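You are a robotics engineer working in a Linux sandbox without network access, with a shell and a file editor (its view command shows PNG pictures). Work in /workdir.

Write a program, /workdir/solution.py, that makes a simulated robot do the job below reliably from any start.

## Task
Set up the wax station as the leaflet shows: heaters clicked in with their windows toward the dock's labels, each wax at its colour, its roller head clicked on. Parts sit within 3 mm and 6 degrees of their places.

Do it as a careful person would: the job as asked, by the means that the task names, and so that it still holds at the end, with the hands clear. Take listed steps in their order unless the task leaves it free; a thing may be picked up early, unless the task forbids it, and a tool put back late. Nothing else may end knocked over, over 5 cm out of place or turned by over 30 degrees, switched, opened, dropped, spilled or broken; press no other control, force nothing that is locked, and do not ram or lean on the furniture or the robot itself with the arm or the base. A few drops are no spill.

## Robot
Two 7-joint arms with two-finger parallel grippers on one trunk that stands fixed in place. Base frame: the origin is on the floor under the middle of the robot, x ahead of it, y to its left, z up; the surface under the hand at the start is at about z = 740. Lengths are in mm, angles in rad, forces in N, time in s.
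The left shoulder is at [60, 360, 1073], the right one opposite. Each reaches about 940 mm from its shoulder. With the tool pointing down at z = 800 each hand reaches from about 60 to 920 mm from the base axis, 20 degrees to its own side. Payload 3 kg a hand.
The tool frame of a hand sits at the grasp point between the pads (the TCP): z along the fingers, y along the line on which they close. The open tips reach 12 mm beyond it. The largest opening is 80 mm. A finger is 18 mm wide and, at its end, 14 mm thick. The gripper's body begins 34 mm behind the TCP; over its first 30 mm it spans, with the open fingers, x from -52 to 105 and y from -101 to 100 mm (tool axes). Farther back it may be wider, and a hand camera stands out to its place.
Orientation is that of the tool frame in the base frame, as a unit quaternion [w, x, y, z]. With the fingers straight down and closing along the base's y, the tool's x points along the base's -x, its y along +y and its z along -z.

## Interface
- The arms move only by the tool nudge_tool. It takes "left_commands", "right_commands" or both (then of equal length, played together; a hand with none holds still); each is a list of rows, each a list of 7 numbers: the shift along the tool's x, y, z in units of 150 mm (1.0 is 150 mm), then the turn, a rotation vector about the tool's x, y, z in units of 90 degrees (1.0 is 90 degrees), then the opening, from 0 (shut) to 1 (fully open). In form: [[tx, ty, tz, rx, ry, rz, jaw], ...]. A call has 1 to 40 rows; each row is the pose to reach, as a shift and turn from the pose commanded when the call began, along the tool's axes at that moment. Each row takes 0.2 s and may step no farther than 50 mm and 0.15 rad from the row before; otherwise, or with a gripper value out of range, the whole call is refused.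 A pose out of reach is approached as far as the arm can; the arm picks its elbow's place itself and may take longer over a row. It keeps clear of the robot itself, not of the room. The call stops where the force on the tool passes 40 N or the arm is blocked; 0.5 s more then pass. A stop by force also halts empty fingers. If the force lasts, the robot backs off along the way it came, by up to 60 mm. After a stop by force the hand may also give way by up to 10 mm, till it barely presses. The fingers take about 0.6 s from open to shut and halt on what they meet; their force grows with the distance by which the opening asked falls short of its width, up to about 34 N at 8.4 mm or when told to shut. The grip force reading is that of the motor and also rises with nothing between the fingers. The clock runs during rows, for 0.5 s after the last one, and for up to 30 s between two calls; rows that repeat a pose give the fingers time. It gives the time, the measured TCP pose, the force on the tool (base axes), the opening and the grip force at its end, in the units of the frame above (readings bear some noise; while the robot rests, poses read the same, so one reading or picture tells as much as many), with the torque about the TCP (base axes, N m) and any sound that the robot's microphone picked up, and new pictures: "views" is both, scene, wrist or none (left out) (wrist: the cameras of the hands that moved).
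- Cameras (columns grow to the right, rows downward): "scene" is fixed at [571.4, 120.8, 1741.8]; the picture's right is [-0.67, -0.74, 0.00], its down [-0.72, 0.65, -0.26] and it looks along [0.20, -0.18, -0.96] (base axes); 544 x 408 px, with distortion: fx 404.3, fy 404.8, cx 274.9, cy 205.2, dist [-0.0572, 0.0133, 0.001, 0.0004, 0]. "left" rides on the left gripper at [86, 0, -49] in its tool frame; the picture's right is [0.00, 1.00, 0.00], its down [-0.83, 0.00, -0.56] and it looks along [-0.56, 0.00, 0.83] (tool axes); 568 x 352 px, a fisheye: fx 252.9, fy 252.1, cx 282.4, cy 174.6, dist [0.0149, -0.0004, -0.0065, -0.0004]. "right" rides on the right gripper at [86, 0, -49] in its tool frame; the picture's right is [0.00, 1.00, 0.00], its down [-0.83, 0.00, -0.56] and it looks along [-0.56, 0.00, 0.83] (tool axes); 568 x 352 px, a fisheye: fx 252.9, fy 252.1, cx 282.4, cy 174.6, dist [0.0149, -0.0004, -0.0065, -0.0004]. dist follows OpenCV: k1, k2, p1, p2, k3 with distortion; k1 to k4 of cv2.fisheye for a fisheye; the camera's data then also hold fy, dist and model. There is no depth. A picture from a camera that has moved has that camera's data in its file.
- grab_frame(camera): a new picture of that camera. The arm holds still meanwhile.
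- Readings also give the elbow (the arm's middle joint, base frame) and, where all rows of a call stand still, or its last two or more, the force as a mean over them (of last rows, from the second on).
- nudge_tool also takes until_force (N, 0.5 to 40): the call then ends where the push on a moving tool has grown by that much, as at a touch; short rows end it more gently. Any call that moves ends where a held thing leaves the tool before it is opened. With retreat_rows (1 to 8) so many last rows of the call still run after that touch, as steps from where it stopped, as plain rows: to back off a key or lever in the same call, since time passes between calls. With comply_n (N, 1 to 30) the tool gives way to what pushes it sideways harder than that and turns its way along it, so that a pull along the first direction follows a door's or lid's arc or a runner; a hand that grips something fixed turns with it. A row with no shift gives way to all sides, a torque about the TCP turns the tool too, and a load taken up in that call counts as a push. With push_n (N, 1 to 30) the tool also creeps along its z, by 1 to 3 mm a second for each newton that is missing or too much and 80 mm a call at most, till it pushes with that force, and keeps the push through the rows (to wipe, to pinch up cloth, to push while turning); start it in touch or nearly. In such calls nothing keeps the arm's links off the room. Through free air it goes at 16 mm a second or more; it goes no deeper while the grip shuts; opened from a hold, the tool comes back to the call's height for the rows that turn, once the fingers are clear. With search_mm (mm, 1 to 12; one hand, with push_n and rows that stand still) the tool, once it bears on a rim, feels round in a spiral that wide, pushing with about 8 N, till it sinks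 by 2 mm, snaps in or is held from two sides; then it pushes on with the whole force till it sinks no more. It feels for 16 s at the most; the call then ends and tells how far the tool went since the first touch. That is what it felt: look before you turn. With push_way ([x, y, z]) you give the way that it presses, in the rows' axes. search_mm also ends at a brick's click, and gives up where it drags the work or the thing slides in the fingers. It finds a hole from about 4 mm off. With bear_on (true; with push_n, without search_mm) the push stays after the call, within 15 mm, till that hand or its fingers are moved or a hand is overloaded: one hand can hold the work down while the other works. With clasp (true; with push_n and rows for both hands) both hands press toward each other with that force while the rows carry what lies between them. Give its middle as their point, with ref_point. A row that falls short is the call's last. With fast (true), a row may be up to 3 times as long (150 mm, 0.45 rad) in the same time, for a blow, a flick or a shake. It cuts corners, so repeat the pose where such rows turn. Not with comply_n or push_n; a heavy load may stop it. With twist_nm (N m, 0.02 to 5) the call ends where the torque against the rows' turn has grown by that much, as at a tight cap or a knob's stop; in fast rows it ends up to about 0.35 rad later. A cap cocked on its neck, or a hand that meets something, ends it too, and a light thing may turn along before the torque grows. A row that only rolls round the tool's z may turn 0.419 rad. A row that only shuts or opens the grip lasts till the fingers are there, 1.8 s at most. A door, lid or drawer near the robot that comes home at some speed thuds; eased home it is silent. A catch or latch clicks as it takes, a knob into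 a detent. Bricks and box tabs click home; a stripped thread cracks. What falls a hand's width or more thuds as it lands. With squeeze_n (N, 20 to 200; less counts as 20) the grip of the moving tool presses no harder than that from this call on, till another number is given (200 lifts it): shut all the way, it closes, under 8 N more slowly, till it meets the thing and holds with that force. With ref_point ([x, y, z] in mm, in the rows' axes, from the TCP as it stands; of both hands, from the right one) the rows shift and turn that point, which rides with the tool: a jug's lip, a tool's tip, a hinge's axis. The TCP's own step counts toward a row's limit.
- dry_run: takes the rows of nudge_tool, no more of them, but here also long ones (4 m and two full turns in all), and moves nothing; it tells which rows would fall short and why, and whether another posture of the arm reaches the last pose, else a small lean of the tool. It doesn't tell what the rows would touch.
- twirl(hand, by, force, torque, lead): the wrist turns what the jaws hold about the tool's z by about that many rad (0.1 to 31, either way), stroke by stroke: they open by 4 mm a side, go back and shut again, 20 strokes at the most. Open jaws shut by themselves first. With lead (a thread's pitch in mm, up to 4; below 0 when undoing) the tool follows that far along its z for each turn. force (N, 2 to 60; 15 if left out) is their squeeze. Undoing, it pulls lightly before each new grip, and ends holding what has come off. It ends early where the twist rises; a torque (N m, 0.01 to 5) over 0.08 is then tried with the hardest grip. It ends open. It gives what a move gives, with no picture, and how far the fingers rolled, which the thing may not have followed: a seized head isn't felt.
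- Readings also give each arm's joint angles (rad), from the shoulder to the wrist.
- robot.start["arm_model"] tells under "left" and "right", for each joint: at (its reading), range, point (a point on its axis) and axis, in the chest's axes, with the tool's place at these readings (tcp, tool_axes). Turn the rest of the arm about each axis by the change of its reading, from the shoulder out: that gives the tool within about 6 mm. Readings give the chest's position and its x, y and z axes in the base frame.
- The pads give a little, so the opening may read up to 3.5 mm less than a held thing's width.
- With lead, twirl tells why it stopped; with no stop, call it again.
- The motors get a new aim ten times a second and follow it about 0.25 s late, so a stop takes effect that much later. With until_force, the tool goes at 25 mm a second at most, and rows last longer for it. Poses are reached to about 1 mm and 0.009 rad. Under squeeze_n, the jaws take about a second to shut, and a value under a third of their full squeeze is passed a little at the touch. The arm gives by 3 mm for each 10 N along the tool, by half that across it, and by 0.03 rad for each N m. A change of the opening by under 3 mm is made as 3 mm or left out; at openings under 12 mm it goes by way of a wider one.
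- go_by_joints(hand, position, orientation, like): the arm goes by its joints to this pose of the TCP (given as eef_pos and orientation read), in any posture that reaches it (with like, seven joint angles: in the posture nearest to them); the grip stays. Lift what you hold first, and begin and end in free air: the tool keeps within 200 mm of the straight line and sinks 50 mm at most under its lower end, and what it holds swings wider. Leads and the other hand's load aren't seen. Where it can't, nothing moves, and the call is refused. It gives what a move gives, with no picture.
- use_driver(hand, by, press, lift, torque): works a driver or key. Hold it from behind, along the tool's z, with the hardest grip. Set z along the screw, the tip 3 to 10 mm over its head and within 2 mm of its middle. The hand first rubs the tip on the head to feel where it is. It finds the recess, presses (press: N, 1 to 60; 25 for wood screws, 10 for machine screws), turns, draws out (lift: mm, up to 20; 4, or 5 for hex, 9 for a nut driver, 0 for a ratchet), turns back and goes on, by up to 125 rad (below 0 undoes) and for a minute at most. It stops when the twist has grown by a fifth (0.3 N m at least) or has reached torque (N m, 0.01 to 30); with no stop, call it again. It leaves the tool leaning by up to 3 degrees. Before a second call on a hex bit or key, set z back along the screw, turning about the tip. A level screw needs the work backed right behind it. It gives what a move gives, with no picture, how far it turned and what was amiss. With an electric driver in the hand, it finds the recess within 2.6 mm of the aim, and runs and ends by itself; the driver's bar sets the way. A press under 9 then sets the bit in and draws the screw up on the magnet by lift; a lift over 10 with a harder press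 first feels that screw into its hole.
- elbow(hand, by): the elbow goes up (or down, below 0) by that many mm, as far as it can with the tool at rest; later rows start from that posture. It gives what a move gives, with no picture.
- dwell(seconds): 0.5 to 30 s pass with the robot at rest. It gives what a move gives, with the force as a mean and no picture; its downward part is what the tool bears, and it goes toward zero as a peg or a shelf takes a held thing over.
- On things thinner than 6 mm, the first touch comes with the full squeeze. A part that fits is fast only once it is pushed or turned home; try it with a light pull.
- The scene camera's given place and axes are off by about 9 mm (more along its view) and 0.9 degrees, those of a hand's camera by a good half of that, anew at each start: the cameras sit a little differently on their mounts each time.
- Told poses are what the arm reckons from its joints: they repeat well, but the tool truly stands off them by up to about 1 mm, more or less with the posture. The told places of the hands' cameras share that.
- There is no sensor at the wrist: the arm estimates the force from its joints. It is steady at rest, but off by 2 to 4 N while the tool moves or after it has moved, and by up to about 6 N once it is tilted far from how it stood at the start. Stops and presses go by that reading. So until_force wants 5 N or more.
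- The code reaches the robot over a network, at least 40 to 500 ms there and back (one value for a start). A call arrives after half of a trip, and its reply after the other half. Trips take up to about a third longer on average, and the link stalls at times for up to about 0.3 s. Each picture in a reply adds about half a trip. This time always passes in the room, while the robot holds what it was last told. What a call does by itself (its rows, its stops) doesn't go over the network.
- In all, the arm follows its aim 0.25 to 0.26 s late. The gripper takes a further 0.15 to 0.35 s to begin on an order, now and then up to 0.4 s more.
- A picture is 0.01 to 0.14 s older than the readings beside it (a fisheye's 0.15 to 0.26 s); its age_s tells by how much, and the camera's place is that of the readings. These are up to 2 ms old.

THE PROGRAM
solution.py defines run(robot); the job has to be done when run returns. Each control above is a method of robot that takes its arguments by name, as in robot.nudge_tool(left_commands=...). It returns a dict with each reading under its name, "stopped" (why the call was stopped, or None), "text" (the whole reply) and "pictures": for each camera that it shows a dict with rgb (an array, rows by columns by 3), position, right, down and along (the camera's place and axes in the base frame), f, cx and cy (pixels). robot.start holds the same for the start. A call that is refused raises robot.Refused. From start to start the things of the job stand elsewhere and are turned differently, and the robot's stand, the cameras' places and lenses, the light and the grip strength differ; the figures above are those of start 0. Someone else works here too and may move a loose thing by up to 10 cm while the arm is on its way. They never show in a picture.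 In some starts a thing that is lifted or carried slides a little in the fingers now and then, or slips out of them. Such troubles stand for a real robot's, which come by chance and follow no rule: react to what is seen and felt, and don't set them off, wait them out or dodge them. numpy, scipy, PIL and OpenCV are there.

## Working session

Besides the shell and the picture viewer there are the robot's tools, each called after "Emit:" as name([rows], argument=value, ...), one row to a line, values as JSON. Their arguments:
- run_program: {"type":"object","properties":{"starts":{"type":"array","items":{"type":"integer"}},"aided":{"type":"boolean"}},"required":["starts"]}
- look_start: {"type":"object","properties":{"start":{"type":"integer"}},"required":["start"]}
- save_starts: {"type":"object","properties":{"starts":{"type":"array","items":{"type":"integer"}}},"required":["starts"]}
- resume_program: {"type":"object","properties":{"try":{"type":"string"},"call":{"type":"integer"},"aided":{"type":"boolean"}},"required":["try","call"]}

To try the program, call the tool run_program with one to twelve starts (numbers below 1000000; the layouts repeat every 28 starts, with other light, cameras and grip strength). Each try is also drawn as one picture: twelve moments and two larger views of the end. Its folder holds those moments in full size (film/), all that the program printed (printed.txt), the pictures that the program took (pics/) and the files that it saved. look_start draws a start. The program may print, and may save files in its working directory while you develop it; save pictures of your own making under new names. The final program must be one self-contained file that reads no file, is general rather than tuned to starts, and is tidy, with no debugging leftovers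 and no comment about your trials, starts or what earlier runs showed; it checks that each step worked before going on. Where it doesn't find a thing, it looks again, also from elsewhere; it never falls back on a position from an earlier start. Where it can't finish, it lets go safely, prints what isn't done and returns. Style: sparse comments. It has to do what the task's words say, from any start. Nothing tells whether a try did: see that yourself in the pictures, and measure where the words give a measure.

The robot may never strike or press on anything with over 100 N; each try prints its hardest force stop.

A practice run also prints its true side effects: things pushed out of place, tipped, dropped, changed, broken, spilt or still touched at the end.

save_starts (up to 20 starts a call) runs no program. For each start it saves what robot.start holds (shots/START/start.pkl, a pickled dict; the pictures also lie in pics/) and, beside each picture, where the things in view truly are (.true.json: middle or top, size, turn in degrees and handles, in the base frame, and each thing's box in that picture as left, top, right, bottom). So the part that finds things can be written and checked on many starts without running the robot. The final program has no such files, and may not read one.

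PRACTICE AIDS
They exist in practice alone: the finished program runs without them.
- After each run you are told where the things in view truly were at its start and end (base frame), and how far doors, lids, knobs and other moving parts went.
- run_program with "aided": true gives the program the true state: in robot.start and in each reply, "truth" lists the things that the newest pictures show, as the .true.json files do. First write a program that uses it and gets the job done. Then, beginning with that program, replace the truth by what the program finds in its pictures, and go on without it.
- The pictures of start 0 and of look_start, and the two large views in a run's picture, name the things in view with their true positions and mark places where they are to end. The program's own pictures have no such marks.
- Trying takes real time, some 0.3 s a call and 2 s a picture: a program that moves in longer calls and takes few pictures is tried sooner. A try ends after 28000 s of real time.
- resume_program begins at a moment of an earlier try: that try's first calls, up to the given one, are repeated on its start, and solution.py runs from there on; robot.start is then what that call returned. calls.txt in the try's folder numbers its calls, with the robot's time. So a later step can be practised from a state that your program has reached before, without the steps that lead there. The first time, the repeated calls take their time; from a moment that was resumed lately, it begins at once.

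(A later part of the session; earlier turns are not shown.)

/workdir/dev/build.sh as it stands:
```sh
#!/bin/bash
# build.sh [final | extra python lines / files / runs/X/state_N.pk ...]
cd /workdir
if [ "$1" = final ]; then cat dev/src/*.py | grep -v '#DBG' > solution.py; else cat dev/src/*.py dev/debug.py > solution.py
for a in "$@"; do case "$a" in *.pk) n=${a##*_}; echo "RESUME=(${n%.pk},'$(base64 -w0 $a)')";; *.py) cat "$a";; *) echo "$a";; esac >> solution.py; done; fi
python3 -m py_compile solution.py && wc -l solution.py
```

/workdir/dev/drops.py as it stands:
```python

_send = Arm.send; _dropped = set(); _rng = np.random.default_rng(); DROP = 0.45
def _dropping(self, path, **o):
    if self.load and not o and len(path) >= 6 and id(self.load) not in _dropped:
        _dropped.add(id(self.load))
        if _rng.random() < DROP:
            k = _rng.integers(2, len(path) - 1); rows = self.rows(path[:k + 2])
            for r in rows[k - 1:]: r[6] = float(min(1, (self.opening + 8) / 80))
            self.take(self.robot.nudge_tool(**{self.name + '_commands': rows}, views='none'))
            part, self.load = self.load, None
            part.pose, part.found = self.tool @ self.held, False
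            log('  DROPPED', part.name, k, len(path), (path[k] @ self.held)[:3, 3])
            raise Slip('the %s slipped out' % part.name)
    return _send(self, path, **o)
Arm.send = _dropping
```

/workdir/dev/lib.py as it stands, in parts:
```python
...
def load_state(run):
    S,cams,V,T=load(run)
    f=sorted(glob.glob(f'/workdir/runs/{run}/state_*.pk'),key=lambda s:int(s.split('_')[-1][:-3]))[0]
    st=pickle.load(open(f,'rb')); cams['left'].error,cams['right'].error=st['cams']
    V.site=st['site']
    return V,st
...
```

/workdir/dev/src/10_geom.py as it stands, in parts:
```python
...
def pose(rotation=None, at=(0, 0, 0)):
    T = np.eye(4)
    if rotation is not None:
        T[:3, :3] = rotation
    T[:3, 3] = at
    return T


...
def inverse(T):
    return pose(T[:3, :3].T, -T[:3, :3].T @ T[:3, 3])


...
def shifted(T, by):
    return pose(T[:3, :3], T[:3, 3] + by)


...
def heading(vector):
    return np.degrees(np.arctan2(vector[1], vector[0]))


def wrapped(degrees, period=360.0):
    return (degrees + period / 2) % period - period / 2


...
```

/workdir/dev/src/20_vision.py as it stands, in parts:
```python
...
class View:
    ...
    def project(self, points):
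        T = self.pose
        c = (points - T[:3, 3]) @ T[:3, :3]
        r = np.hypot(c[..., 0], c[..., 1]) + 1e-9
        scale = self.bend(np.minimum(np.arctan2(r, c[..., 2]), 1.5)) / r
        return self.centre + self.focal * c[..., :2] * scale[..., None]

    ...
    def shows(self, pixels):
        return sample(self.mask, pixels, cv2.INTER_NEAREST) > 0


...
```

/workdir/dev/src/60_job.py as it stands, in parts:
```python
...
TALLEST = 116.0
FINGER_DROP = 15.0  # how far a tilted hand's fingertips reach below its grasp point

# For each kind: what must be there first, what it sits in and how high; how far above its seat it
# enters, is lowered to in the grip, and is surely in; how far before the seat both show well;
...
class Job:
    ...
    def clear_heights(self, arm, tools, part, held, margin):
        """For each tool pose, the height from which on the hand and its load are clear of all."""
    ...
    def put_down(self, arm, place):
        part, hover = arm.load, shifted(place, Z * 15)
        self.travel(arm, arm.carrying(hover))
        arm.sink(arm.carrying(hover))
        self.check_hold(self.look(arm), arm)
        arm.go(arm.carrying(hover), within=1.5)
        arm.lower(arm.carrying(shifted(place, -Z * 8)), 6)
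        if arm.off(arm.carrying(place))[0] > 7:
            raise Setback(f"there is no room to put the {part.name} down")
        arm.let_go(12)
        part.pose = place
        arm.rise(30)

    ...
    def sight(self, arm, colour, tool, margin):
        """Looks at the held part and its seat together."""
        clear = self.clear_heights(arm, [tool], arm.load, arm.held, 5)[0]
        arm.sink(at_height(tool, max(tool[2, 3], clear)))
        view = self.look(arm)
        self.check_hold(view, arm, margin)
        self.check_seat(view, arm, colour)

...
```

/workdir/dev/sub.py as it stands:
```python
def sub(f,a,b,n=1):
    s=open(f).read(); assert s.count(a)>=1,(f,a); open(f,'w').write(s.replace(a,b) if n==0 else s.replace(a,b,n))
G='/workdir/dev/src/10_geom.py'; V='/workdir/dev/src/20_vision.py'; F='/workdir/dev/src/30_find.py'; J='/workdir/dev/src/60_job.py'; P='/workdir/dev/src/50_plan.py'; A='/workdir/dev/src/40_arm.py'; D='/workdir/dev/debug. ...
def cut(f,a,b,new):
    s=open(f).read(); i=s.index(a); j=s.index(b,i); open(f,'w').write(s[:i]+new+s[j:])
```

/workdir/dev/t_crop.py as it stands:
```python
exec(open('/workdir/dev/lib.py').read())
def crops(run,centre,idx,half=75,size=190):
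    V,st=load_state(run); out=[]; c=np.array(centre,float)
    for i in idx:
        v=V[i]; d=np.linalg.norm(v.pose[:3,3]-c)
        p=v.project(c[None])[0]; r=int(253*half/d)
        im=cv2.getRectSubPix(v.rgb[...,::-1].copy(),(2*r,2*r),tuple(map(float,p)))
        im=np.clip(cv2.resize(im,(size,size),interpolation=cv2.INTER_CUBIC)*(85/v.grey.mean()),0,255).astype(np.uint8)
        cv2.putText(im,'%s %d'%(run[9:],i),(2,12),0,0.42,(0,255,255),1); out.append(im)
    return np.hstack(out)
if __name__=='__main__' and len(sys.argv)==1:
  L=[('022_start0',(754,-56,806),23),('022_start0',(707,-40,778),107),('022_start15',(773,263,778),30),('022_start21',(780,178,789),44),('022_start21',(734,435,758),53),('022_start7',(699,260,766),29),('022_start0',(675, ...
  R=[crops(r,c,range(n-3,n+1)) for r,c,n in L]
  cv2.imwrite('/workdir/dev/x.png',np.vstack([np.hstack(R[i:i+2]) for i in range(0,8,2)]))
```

Emit:
run_program(starts=[336,340,343,347,351,357,360,362])

```text
start 336: the program ran to its end; ended at 861 s after 463 calls; force stops 0; side effects: none; picture: runs/023_start336/film.png
truly, at the start (base frame, mm): wax heater dock middle [853.0, -26.0, 766.0], turned -90.0 degrees; honey wax cartridge middle [785.0, -313.0, 806.0], turned -58.0 degrees; clear roller cover middle [733.0, 84.0, 772.0], turned -86.0 degrees; rose wax cartridge middle [854.0, -288.0, 806.0], turned -86.0 degrees; clear roller cover middle [733.0, -16.0, 772.0], turned -93.0 degrees; aloe wax cartridge middle [698.0, -422.0, 752.0], turned -173.0 degrees; clear roller cover middle [716.0, -98.0, 772.0], turned -154.0 degrees; after wax oil bottle middle [668.0, -186.0, 804.0], turned -90.0 degrees; roll-on heater middle [673.0, 229.0, 798.0], turned -82.0 degrees; yellow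 roller head middle [653.0, 14.0, 762.0], turned -85.0 degrees; roll-on heater middle [763.0, 217.0, 798.0], turned -95.0 degrees; pink roller head middle [653.0, -76.0, 762.0], turned -98.0 degrees; roll-on heater middle [853.0, 229.0, 798.0], turned -87.0 degrees; green roller head middle [653.0, 104.0, 762.0], turned -90.0 degrees; scrap tray middle [885.0, -425.0, 752.0], turned -90.0 degrees
truly, at the end (base frame, mm): wax heater dock middle [853.0, -26.0, 766.0], turned -90.0 degrees; honey wax cartridge middle [858.0, 79.0, 832.0], turned -90.0 degrees; clear roller cover middle [859.0, 80.0, 890.0], turned -90.0 degrees; rose wax cartridge middle [858.0, 4.0, 832.0], turned -90.0 degrees; clear roller cover middle [857.0, -72.0, 890.0], turned -90.0 degrees; aloe wax cartridge middle [858.0, -72.0, 832.0], turned -90.0 degrees; clear roller cover middle [858.0, 4.0, 890.0], turned -90.0 degrees; after wax oil bottle middle [858.0, -141.0, 822.0], turned 90.0 degrees; roll-on heater middle [858.0, -71.0, 816.0], turned -90.0 degrees; yellow roller head middle [858.0, 79.0, 896.0], turned -91.0 degrees; roll-on heater middle [858.0, 79.0, 816.0], turned -90.0 degrees; pink roller head middle [859.0, 4.0, 896.0], turned -90.0 degrees; roll-on heater middle [858.0, 4.0, 816.0], turned -90.0 degrees; green roller head middle [858.0, -72.0, 896.0], turned -90.0 degrees; scrap tray middle [885.0, -425.0, 752.0], turned -90.0 degrees

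start 340: the program ran to its end; ended at 917 s after 493 calls; force stops 0; side effects: none; picture: runs/023_start340/film.png
truly, at the start (base frame, mm): wax heater dock middle [855.0, 20.0, 766.0], turned -90.0 degrees; honey wax cartridge middle [722.0, -375.0, 752.0], turned 143.0 degrees; clear roller cover middle [735.0, 130.0, 772.0], turned -86.0 degrees; rose wax cartridge middle [855.0, -242.0, 806.0], turned -86.0 degrees; clear roller cover middle [720.0, 44.0, 772.0], turned 131.0 degrees; aloe wax cartridge middle [697.0, -273.0, 806.0], turned -150.0 degrees; clear roller cover middle [751.0, -42.0, 772.0], turned 83.0 degrees; after wax oil bottle middle [670.0, -140.0, 804.0], turned -90.0 degrees; roll-on heater middle [675.0, 275.0, 798.0], turned -82.0 degrees; yellow roller head middle [655.0, 60.0, 762.0], turned -85.0 degrees; roll-on heater middle [765.0, 263.0, 798.0], turned -95.0 degrees; pink roller head middle [655.0, -30.0, 762.0], turned -98.0 degrees; roll-on heater middle [855.0, 275.0, 798.0], turned -87.0 degrees; green roller head middle [655.0, 150.0, 762.0], turned -90.0 degrees; wax station board middle [770.0, 20.0, 744.0], turned -90.0 degrees; scrap tray middle [885.0, -375.0, 752.0], turned -90.0 degrees
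truly, at the end (base frame, mm): wax heater dock middle [855.0, 20.0, 766.0], turned -90.0 degrees; honey wax cartridge middle [860.0, 125.0, 832.0], turned -91.0 degrees; clear roller cover middle [860.0, 125.0, 890.0], turned -91.0 degrees; rose wax cartridge middle [860.0, 50.0, 832.0], turned -90.0 degrees; clear roller cover middle [860.0, 50.0, 890.0], turned 90.0 degrees; aloe wax cartridge middle [860.0, -26.0, 832.0], turned -90.0 degrees; clear roller cover middle [860.0, -26.0, 890.0], turned 90.0 degrees; after wax oil bottle middle [859.0, -95.0, 822.0], turned 90.0 degrees; roll-on heater middle [860.0, -25.0, 816.0], turned -90.0 degrees; yellow roller head middle [860.0, 125.0, 896.0], turned -91.0 degrees; roll-on heater middle [860.0, 125.0, 816.0], turned -90.0 degrees; pink roller head middle [860.0, 50.0, 896.0], turned -90.0 degrees; roll-on heater middle [860.0, 50.0, 816.0], turned -90.0 degrees; green roller head middle [860.0, -26.0, 896.0], turned -89.0 degrees; scrap tray middle [885.0, -375.0, 752.0], turned -90.0 degrees

start 343: the program ran to its end; ended at 809 s after 484 calls; force stops 0; side effects: none; picture: runs/023_start343/film.png
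truly, at the start (base frame, mm): wax heater dock middle [855.0, 20.0, 766.0], turned -90.0 degrees; honey wax cartridge middle [717.0, -233.0, 806.0], turned 57.0 degrees; clear roller cover middle [735.0, 130.0, 772.0], turned -86.0 degrees; rose wax cartridge middle [855.0, -242.0, 806.0], turned -86.0 degrees; clear roller cover middle [718.0, 7.0, 772.0], turned 13.0 degrees; aloe wax cartridge middle [660.0, -367.0, 752.0], turned -28.0 degrees; clear roller cover middle [740.0, -78.0, 772.0], turned 2.0 degrees; after wax oil bottle middle [670.0, -140.0, 804.0], turned -90.0 degrees; roll-on heater middle [675.0, 275.0, 798.0], turned -82.0 degrees; yellow roller head middle [655.0, 60.0, 762.0], turned -85.0 degrees; roll-on heater middle [765.0, 263.0, 798.0], turned -95.0 degrees; pink roller head middle [655.0, -30.0, 762.0], turned -98.0 degrees; roll-on heater middle [855.0, 275.0, 798.0], turned -87.0 degrees; green roller head middle [655.0, 150.0, 762.0], turned -90.0 degrees; scrap tray middle [885.0, -375.0, 752.0], turned -90.0 degrees; wax station board middle [770.0, 20.0, 744.0], turned -90.0 degrees
truly, at the end (base frame, mm): wax heater dock middle [855.0, 20.0, 766.0], turned -90.0 degrees; honey wax cartridge middle [860.0, 125.0, 832.0], turned 89.0 degrees; clear roller cover middle [860.0, 125.0, 890.0], turned -91.0 degrees; rose wax cartridge middle [860.0, 51.0, 832.0], turned -90.0 degrees; clear roller cover middle [860.0, 51.0, 890.0], turned 90.0 degrees; aloe wax cartridge middle [860.0, -25.0, 832.0], turned 90.0 degrees; clear roller cover middle [859.0, -25.0, 890.0], turned 90.0 degrees; after wax oil bottle middle [860.0, -94.0, 822.0], turned 91.0 degrees; roll-on heater middle [860.0, -25.0, 816.0], turned -90.0 degrees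; yellow roller head middle [860.0, 125.0, 896.0], turned -90.0 degrees; roll-on heater middle [860.0, 125.0, 816.0], turned -90.0 degrees; pink roller head middle [860.0, 51.0, 896.0], turned -90.0 degrees; roll-on heater middle [860.0, 50.0, 816.0], turned -90.0 degrees; green roller head middle [860.0, -25.0, 896.0], turned -89.0 degrees; scrap tray middle [885.0, -375.0, 752.0], turned -90.0 degrees

start 347: the program ran to its end; ended at 825 s after 444 calls; force stops 0; side effects: none; picture: runs/023_start347/film.png
truly, at the start (base frame, mm): wax heater dock middle [848.0, -45.0, 766.0], turned -89.0 degrees; honey wax cartridge middle [726.0, -410.0, 798.0], turned -36.0 degrees; clear roller cover middle [727.0, 63.0, 772.0], turned -85.0 degrees; rose wax cartridge middle [851.0, -307.0, 806.0], turned -85.0 degrees; clear roller cover middle [728.0, -52.0, 772.0], turned 148.0 degrees; aloe wax cartridge middle [657.0, -458.0, 765.0], turned 93.0 degrees; clear roller cover middle [729.0, -137.0, 772.0], turned -82.0 degrees; after wax oil bottle middle [665.0, -207.0, 804.0], turned -89.0 degrees; roll-on heater middle [665.0, 208.0, 798.0], turned -81.0 degrees; yellow roller head middle [647.0, -7.0, 762.0], turned -84.0 degrees; roll-on heater middle [755.0, 197.0, 798.0], turned -94.0 degrees; pink roller head middle [648.0, -97.0, 762.0], turned -97.0 degrees; roll-on heater middle [845.0, 210.0, 798.0], turned -86.0 degrees; green roller head middle [646.0, 83.0, 762.0], turned -89.0 degrees; wax station board middle [763.0, -46.0, 744.0], turned -89.0 degrees
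truly, at the end (base frame, mm): wax heater dock middle [848.0, -45.0, 766.0], turned -89.0 degrees; honey wax cartridge middle [851.0, 60.0, 832.0], turned 91.0 degrees; clear roller cover middle [852.0, 61.0, 890.0], turned -89.0 degrees; rose wax cartridge middle [852.0, -15.0, 832.0], turned -89.0 degrees; clear roller cover middle [852.0, -14.0, 890.0], turned 90.0 degrees; aloe wax cartridge middle [853.0, -91.0, 832.0], turned -90.0 degrees; clear roller cover middle [853.0, -91.0, 890.0], turned -89.0 degrees; after wax oil bottle middle [854.0, -160.0, 822.0], turned 91.0 degrees; roll-on heater middle [853.0, -90.0, 816.0], turned -90.0 degrees; yellow roller head middle [851.0, 60.0, 896.0], turned -90.0 degrees; roll-on heater middle [852.0, 60.0, 816.0], turned -89.0 degrees; pink roller head middle [852.0, -15.0, 896.0], turned -89.0 degrees; roll-on heater middle [853.0, -15.0, 816.0], turned -89.0 degrees; green roller head middle [853.0, -91.0, 896.0], turned -90.0 degrees; scrap tray middle [885.0, -475.0, 752.0], turned -90.0 degrees

start 351: the program ran to its end; ended at 802 s after 475 calls; force stops 0; side effects: none; picture: runs/023_start351/film.png
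truly, at the start (base frame, mm): wax heater dock middle [847.0, 29.0, 766.0], turned -90.0 degrees; honey wax cartridge middle [705.0, -384.0, 752.0], turned -36.0 degrees; clear roller cover middle [727.0, 139.0, 772.0], turned -86.0 degrees; rose wax cartridge middle [848.0, -233.0, 806.0], turned -86.0 degrees; clear roller cover middle [739.0, 43.0, 772.0], turned 9.0 degrees; aloe wax cartridge middle [614.0, -365.0, 752.0], turned 163.0 degrees; clear roller cover middle [728.0, -22.0, 772.0], turned -141.0 degrees; after wax oil bottle middle [663.0, -131.0, 804.0], turned -90.0 degrees; roll-on heater middle [667.0, 284.0, 798.0], turned -82.0 degrees; yellow roller head middle [647.0, 69.0, 762.0], turned -85.0 degrees; roll-on heater middle [757.0, 272.0, 798.0], turned -95.0 degrees; pink roller head middle [647.0, -21.0, 762.0], turned -98.0 degrees; roll-on heater middle [847.0, 284.0, 798.0], turned -87.0 degrees; green roller head middle [647.0, 159.0, 762.0], turned -90.0 degrees; wax station board middle [762.0, 29.0, 744.0], turned -90.0 degrees
truly, at the end (base frame, mm): wax heater dock middle [848.0, 29.0, 766.0], turned -90.0 degrees; honey wax cartridge middle [852.0, 134.0, 832.0], turned 90.0 degrees; clear roller cover middle [852.0, 134.0, 890.0], turned -90.0 degrees; rose wax cartridge middle [852.0, 59.0, 832.0], turned -90.0 degrees; clear roller cover middle [851.0, -15.0, 890.0], turned -90.0 degrees; aloe wax cartridge middle [852.0, -16.0, 832.0], turned -90.0 degrees; clear roller cover middle [852.0, 59.0, 890.0], turned -91.0 degrees; after wax oil bottle middle [852.0, -86.0, 822.0], turned -90.0 degrees; roll-on heater middle [853.0, -16.0, 816.0], turned -90.0 degrees; yellow roller head middle [852.0, 134.0, 896.0],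 turned -90.0 degrees; roll-on heater middle [852.0, 134.0, 816.0], turned -90.0 degrees; pink roller head middle [852.0, 59.0, 896.0], turned -90.0 degrees; roll-on heater middle [852.0, 59.0, 816.0], turned -90.0 degrees; green roller head middle [852.0, -15.0, 896.0], turned -90.0 degrees; scrap tray middle [885.0, -375.0, 752.0], turned -90.0 degrees

start 357: the program ran to its end; ended at 972 s after 534 calls; force stops 0; side effects: none; picture: runs/023_start357/film.png
truly, at the start (base frame, mm): wax heater dock middle [855.0, 20.0, 766.0], turned -90.0 degrees; honey wax cartridge middle [632.0, -379.0, 752.0], turned -50.0 degrees; clear roller cover middle [735.0, 130.0, 772.0], turned -86.0 degrees; rose wax cartridge middle [855.0, -242.0, 806.0], turned -86.0 degrees; clear roller cover middle [764.0, 33.0, 772.0], turned 105.0 degrees; aloe wax cartridge middle [675.0, -230.0, 806.0], turned -81.0 degrees; clear roller cover middle [735.0, -70.0, 772.0], turned -83.0 degrees; after wax oil bottle middle [670.0, -140.0, 804.0], turned -90.0 degrees; roll-on heater middle [675.0, 275.0, 798.0], turned -82.0 degrees; yellow roller head middle [655.0, 60.0, 762.0], turned -85.0 degrees; roll-on heater middle [765.0, 263.0, 798.0], turned -95.0 degrees; pink roller head middle [655.0, -30.0, 762.0], turned -98.0 degrees; roll-on heater middle [855.0, 275.0, 798.0], turned -87.0 degrees; green roller head middle [655.0, 150.0, 762.0], turned -90.0 degrees; wax station board middle [770.0, 20.0, 744.0], turned -90.0 degrees
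truly, at the end (base frame, mm): wax heater dock middle [855.0, 20.0, 766.0], turned -90.0 degrees; honey wax cartridge middle [860.0, 125.0, 832.0], turned 89.0 degrees; clear roller cover middle [860.0, 126.0, 890.0], turned -91.0 degrees; rose wax cartridge middle [860.0, 50.0, 832.0], turned -90.0 degrees; clear roller cover middle [860.0, 50.0, 890.0], turned 90.0 degrees; aloe wax cartridge middle [860.0, -25.0, 832.0], turned -90.0 degrees; clear roller cover middle [859.0, -24.0, 890.0], turned -90.0 degrees; after wax oil bottle middle [860.0, -96.0, 822.0], turned -90.0 degrees; roll-on heater middle [860.0, -25.0, 816.0], turned -90.0 degrees; yellow roller head middle [860.0, 125.0, 896.0], turned -90.0 degrees; roll-on heater middle [860.0, 125.0, 816.0], turned -90.0 degrees; pink roller head middle [860.0, 50.0, 896.0], turned -90.0 degrees; roll-on heater middle [860.0, 50.0, 816.0], turned -90.0 degrees; green roller head middle [860.0, -25.0, 896.0], turned -90.0 degrees; scrap tray middle [885.0, -375.0, 752.0], turned -90.0 degrees

start 360: the program ran to its end; ended at 1060 s after 488 calls; force stops 0; side effects: none; picture: runs/023_start360/film.png
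truly, at the start (base frame, mm): wax heater dock middle [854.0, -17.0, 766.0], turned -91.0 degrees; honey wax cartridge middle [777.0, -285.0, 806.0], turned -59.0 degrees; clear roller cover middle [736.0, 94.0, 772.0], turned -87.0 degrees; rose wax cartridge middle [850.0, -279.0, 806.0], turned -87.0 degrees; clear roller cover middle [734.0, -6.0, 772.0], turned -94.0 degrees; aloe wax cartridge middle [642.0, -412.0, 752.0], turned 151.0 degrees; clear roller cover middle [748.0, -81.0, 772.0], turned -173.0 degrees; after wax oil bottle middle [666.0, -175.0, 804.0], turned -91.0 degrees; roll-on heater middle [678.0, 240.0, 798.0], turned -83.0 degrees; yellow roller head middle [655.0, 26.0, 762.0], turned -86.0 degrees; roll-on heater middle [768.0, 227.0, 798.0], turned -96.0 degrees; pink roller head middle [653.0, -64.0, 762.0], turned -99.0 degrees; roll-on heater middle [858.0, 238.0, 798.0], turned -88.0 degrees; green roller head middle [656.0, 116.0, 762.0], turned -91.0 degrees; wax station board middle [769.0, -16.0, 744.0], turned -91.0 degrees
truly, at the end (base frame, mm): wax heater dock middle [854.0, -17.0, 766.0], turned -91.0 degrees; honey wax cartridge middle [860.0, 87.0, 832.0], turned 90.0 degrees; clear roller cover middle [861.0, 88.0, 890.0], turned -90.0 degrees; rose wax cartridge middle [859.0, 13.0, 832.0], turned -91.0 degrees; clear roller cover middle [859.0, 13.0, 890.0], turned -91.0 degrees; aloe wax cartridge middle [858.0, -62.0, 832.0], turned -91.0 degrees; clear roller cover middle [859.0, -61.0, 890.0], turned -92.0 degrees; after wax oil bottle middle [858.0, -133.0, 822.0], turned 89.0 degrees; roll-on heater middle [858.0, -62.0, 816.0], turned -91.0 degrees; yellow roller head middle [860.0, 87.0, 896.0],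 turned -91.0 degrees; roll-on heater middle [861.0, 88.0, 816.0], turned -90.0 degrees; pink roller head middle [859.0, 13.0, 896.0], turned -91.0 degrees; roll-on heater middle [860.0, 13.0, 816.0], turned -91.0 degrees; green roller head middle [859.0, -62.0, 896.0], turned -92.0 degrees; scrap tray middle [885.0, -425.0, 752.0], turned -90.0 degrees

start 362: the program ran to its end; ended at 825 s after 462 calls; force stops 0; side effects: none; picture: runs/023_start362/film.png
truly, at the start (base frame, mm): wax heater dock middle [853.0, 16.0, 766.0], turned -90.0 degrees; honey wax cartridge middle [763.0, -234.0, 806.0], turned -96.0 degrees; clear roller cover middle [733.0, 126.0, 772.0], turned -86.0 degrees; rose wax cartridge middle [853.0, -246.0, 806.0], turned -86.0 degrees; clear roller cover middle [733.0, 26.0, 772.0], turned -93.0 degrees; aloe wax cartridge middle [654.0, -296.0, 806.0], turned -141.0 degrees; clear roller cover middle [757.0, -75.0, 772.0], turned 7.0 degrees; after wax oil bottle middle [668.0, -144.0, 804.0], turned -90.0 degrees; roll-on heater middle [673.0, 271.0, 798.0], turned -82.0 degrees; yellow roller head middle [653.0, 56.0, 762.0], turned -85.0 degrees; roll-on heater middle [763.0, 259.0, 798.0], turned -95.0 degrees; pink roller head middle [653.0, -34.0, 762.0], turned -98.0 degrees; roll-on heater middle [853.0, 271.0, 798.0], turned -87.0 degrees; green roller head middle [653.0, 146.0, 762.0], turned -90.0 degrees; wax station board middle [768.0, 16.0, 744.0], turned -90.0 degrees
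truly, at the end (base frame, mm): wax heater dock middle [853.0, 16.0, 766.0], turned -90.0 degrees; honey wax cartridge middle [858.0, 121.0, 832.0], turned -90.0 degrees; clear roller cover middle [858.0, 46.0, 890.0], turned -90.0 degrees; rose wax cartridge middle [858.0, 46.0, 832.0], turned -90.0 degrees; clear roller cover middle [857.0, 121.0, 890.0], turned -90.0 degrees; aloe wax cartridge middle [858.0, -29.0, 832.0], turned -91.0 degrees; clear roller cover middle [858.0, -29.0, 890.0], turned 89.0 degrees; after wax oil bottle middle [857.0, -99.0, 822.0], turned 90.0 degrees; roll-on heater middle [858.0, -29.0, 816.0], turned -91.0 degrees; yellow roller head middle [858.0, 121.0, 896.0], turned -90.0 degrees; roll-on heater middle [858.0, 121.0, 816.0], turned -90.0 degrees; pink roller head middle [858.0, 46.0, 896.0], turned -91.0 degrees; roll-on heater middle [858.0, 46.0, 816.0], turned -90.0 degrees; green roller head middle [858.0, -29.0, 896.0], turned -90.0 degrees; scrap tray middle [885.0, -375.0, 752.0], turned -90.0 degrees
```

```bash
cd /workdir; for r in runs/023_*; do echo "$r $(cat $r/printed.txt | head -3)"; grep -h "SETBACK\|NOTE\|UNSEEN\|SLID" $r/fine.txt | cut -c1-110; done
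```

```text
runs/023_start336 
runs/023_start340 
SETBACK things aren't where they were
SETBACK things aren't where they were
runs/023_start343 
runs/023_start347 
SETBACK things aren't where they were
runs/023_start351 
runs/023_start357 
SETBACK the honey wax slipped out
SETBACK things aren't where they were
SETBACK the yellow roller head slipped out at [703.3  78.  830.7]
SETBACK the yellow roller head slipped out
runs/023_start360 
SETBACK the right hand met something
  in hand heater 0.36 0.95 SLID change [  1.2  -0.5 -13.8] [-0.1 -0.5 -0.1] at [677.8 239.8 799.7] yaw -83 til
runs/023_start362 
SETBACK the heater slipped out at [775.3 223.4 822.4]
SETBACK the heater slipped out
```

View /workdir/runs/023_start336/film.png

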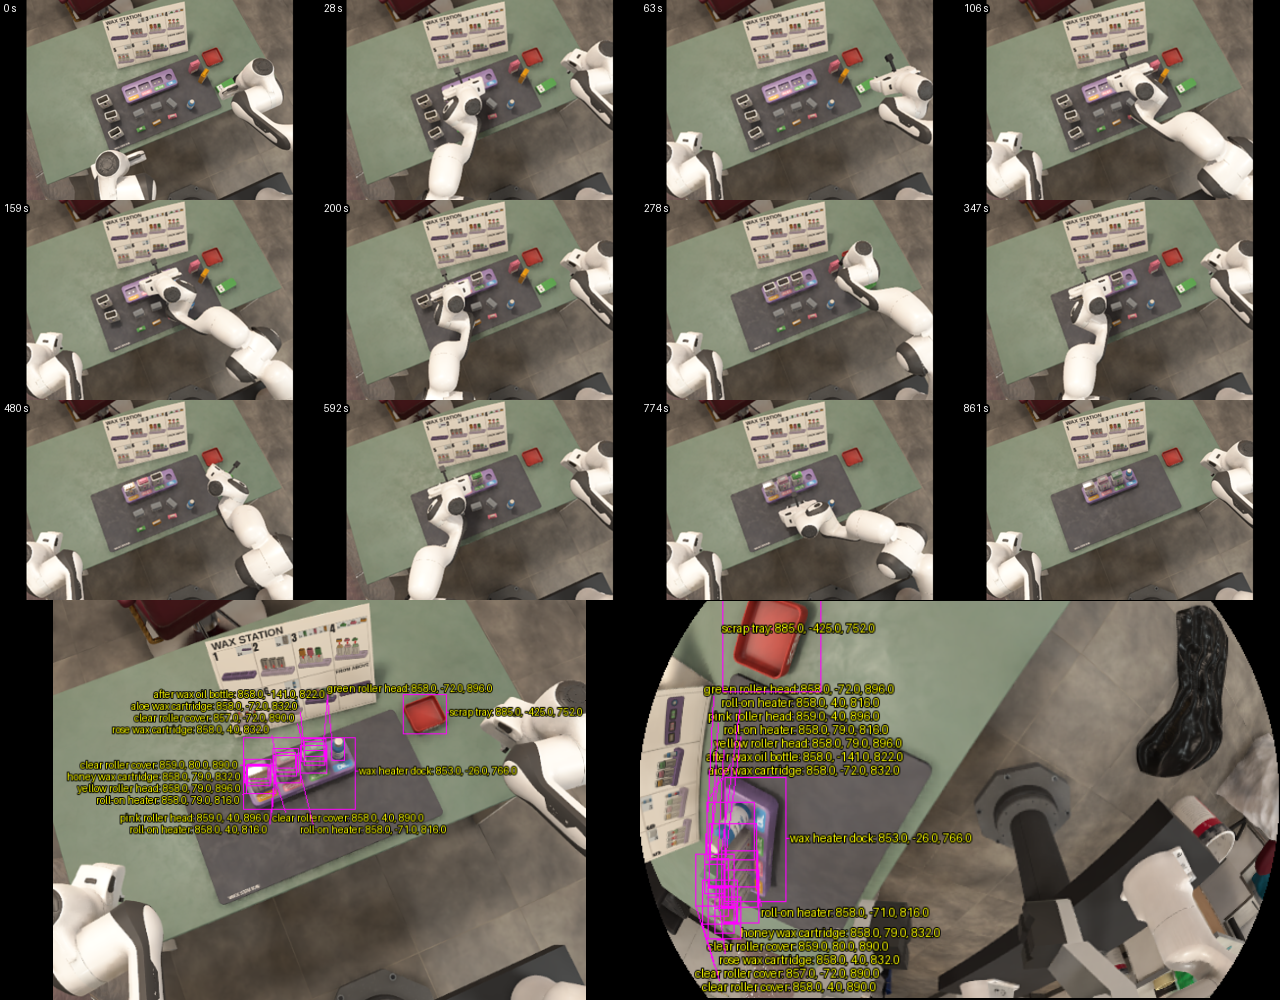

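```bash
cd /workdir; grep -B9 "hand met something" runs/023_start360/fine.txt | grep -v shot | sed 's/ q \[[^]]*\]//; s/\.[0-9]\([] ]\)/\1/g; s/  */ /g' | cut -c1-150; for r in 340 347 357; do grep -B4 -A12 "things aren't" runs/023_start$r/fine.txt | grep "before grip\|doubt\|search\|SETB" | sed 's/\.[0-9]\([] ]\)/\1/g; s/  */ /g' | cut -c1-110; done; cat > dev/t_x.py <<'E'
__name__='x'; exec(open('/workdir/dev/t_crop.py').read())
R=[]
for r,c in (('023_start336',(858,-141,822)),('023_start351',(852,-86,822))):
    V,st=load_state(r); n=len(V); R.append(crops(r,c,[n-1,n-2,n-3],70,220))
cv2.imwrite('/workdir/dev/x.png',np.hstack(R))
E
python3 dev/t_x.py
```

```text
 before grip heater 0.86 shown 1.00 moved [-0 0 0. ] at [677 239 797] yaw -83 tilt 0
 r 1 {} jaw 72 -> [677 239 875] off [-0 0 0] 0 F [0 1 1] op 72 145 
 r 9 {'until_force': 8} jaw 72 -> [678 238 833] off [ 0 -0 -0] 0 F [1. 1 1] op 72 148 
 r 3 {'squeeze_n': 200} jaw 0 -> [677 238 833] off [-0 0 0] 0 F [0 1 0] op 60 150 
 r 4 {} jaw 0 -> [678. 239 857] off [ 0 0 -1] 0 F [ 0 3 -0] op 59 152 
 r 22 {} jaw 0 -> [811 -62 911] off [-1 -0 1] 0 F [-1 2 0] op 59 157 
 r 2 {'until_force': 12} jaw 0 -> [813 -63 883] off [ 0 -0 6. ] 0 F [-0 -1 11. ] op 59 160 
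 r 1 {} jaw 0 -> [813 -63 883] off [ 0 -1. 5] 0 F [-0 -5 19] op 59 161 
SETBACK the right hand met something
 before grip honey wax 0.46 shown 1.00 moved [-0. 0 -1] at [ 722 -376 752] yaw -37 tilt 90
 doubt aloe wax -1.00 0.40
 doubt oil bottle -1.00 0.10
SETBACK things aren't where they were
 before grip honey wax 0.74 shown 1.00 moved [-0 1 1] at [ 722. -376. 752] yaw 143 tilt 90
 before grip honey wax 0.01 shown 1.00 moved [ 2 -1. -0] at [ 723 -376 752] yaw 142 tilt 89
SETBACK things aren't where they were
 before grip cover 0.66 shown 1.00 moved [ 0 -0 0. ] at [726 62 772] yaw -85 tilt 0
 before grip cover 0.00 shown 1.00 moved [-1 -1 0. ] at [725 60 772] yaw -85 tilt 0
SETBACK things aren't where they were
 doubt rose wax 0.25 0.16
 before grip honey wax 0.00 shown 1.00 moved [-0 1 0] at [ 633 -378 754. ] yaw 134 tilt 89
SETBACK things aren't where they were
```

View /workdir/dev/x.png

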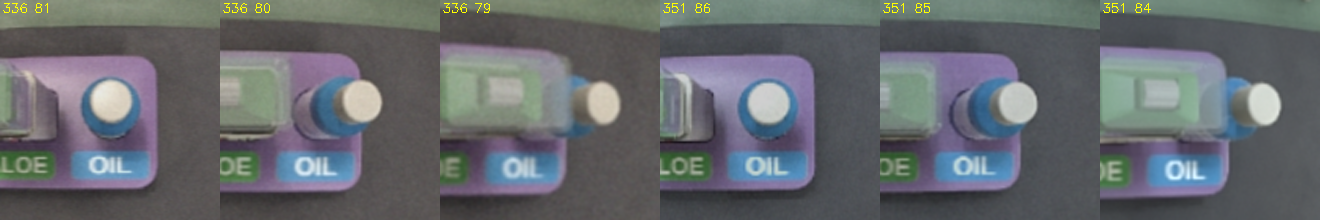

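```bash
cd /workdir; python3 - <<'E'
exec(open('dev/sub.py').read())
sub(J,'''        clear = self.clear_heights(arm, [tool], arm.load, arm.held, 5)[0]
''','''        slid = inverse(tool) @ shifted(tool @ arm.held, -Z * SLIDE)
        clear = max(self.clear_heights(arm, [tool], arm.load, held, 5)[0] for held in (arm.held, slid))
''')
sub(J,'''below its grasp point
''','''below its grasp point
SLIDE = 15.0  # how far a carried part may have slid down in the fingers
''')
sub(J,'hover = arm.load, shifted(place, Z * 15)','hover = arm.load, shifted(place, Z * (SLIDE + 6))')
E
cat > dev/t_x.py <<'E'
__name__='x'; exec(open('/workdir/dev/t_crop.py').read())
r='023_start336'; V,st=load_state(r); c=np.array([668,-186,804.]); out=[]
cand=[]
for i in range(1,78):
    v=V[i]; e=v.pose[:3,3]-c; d=np.linalg.norm(e); el=np.degrees(np.arcsin(e[2]/d))
    if v.shows(v.project(c[None]))[0] and el<62 and d<330: cand.append((heading(e),i,d,el))
got=[]
for a,i,d,el in sorted(cand,key=lambda x:x[2]*(1+x[3]/60)):
    if all(abs(wrapped(a-b))>25 for b,_ in got): got.append((a,i))
got=sorted(got)[:7]; print(got)
cv2.imwrite('/workdir/dev/x.png',crops(r,c,[i for _,i in got],65,210))
E
python3 dev/t_x.py | sed 's/np.float64//g; s/\.[0-9]*//g'
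```

```text
[((-75), 31), ((-6), 12), ((40), 66), ((79), 54)]
```

View /workdir/dev/x.png

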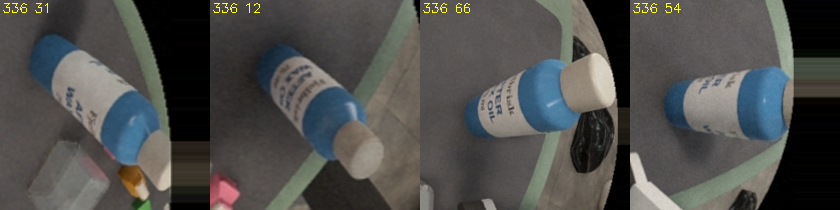

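```bash
cd /workdir; dev/build.sh dev/drops.py
```

```text
1976 solution.py
```

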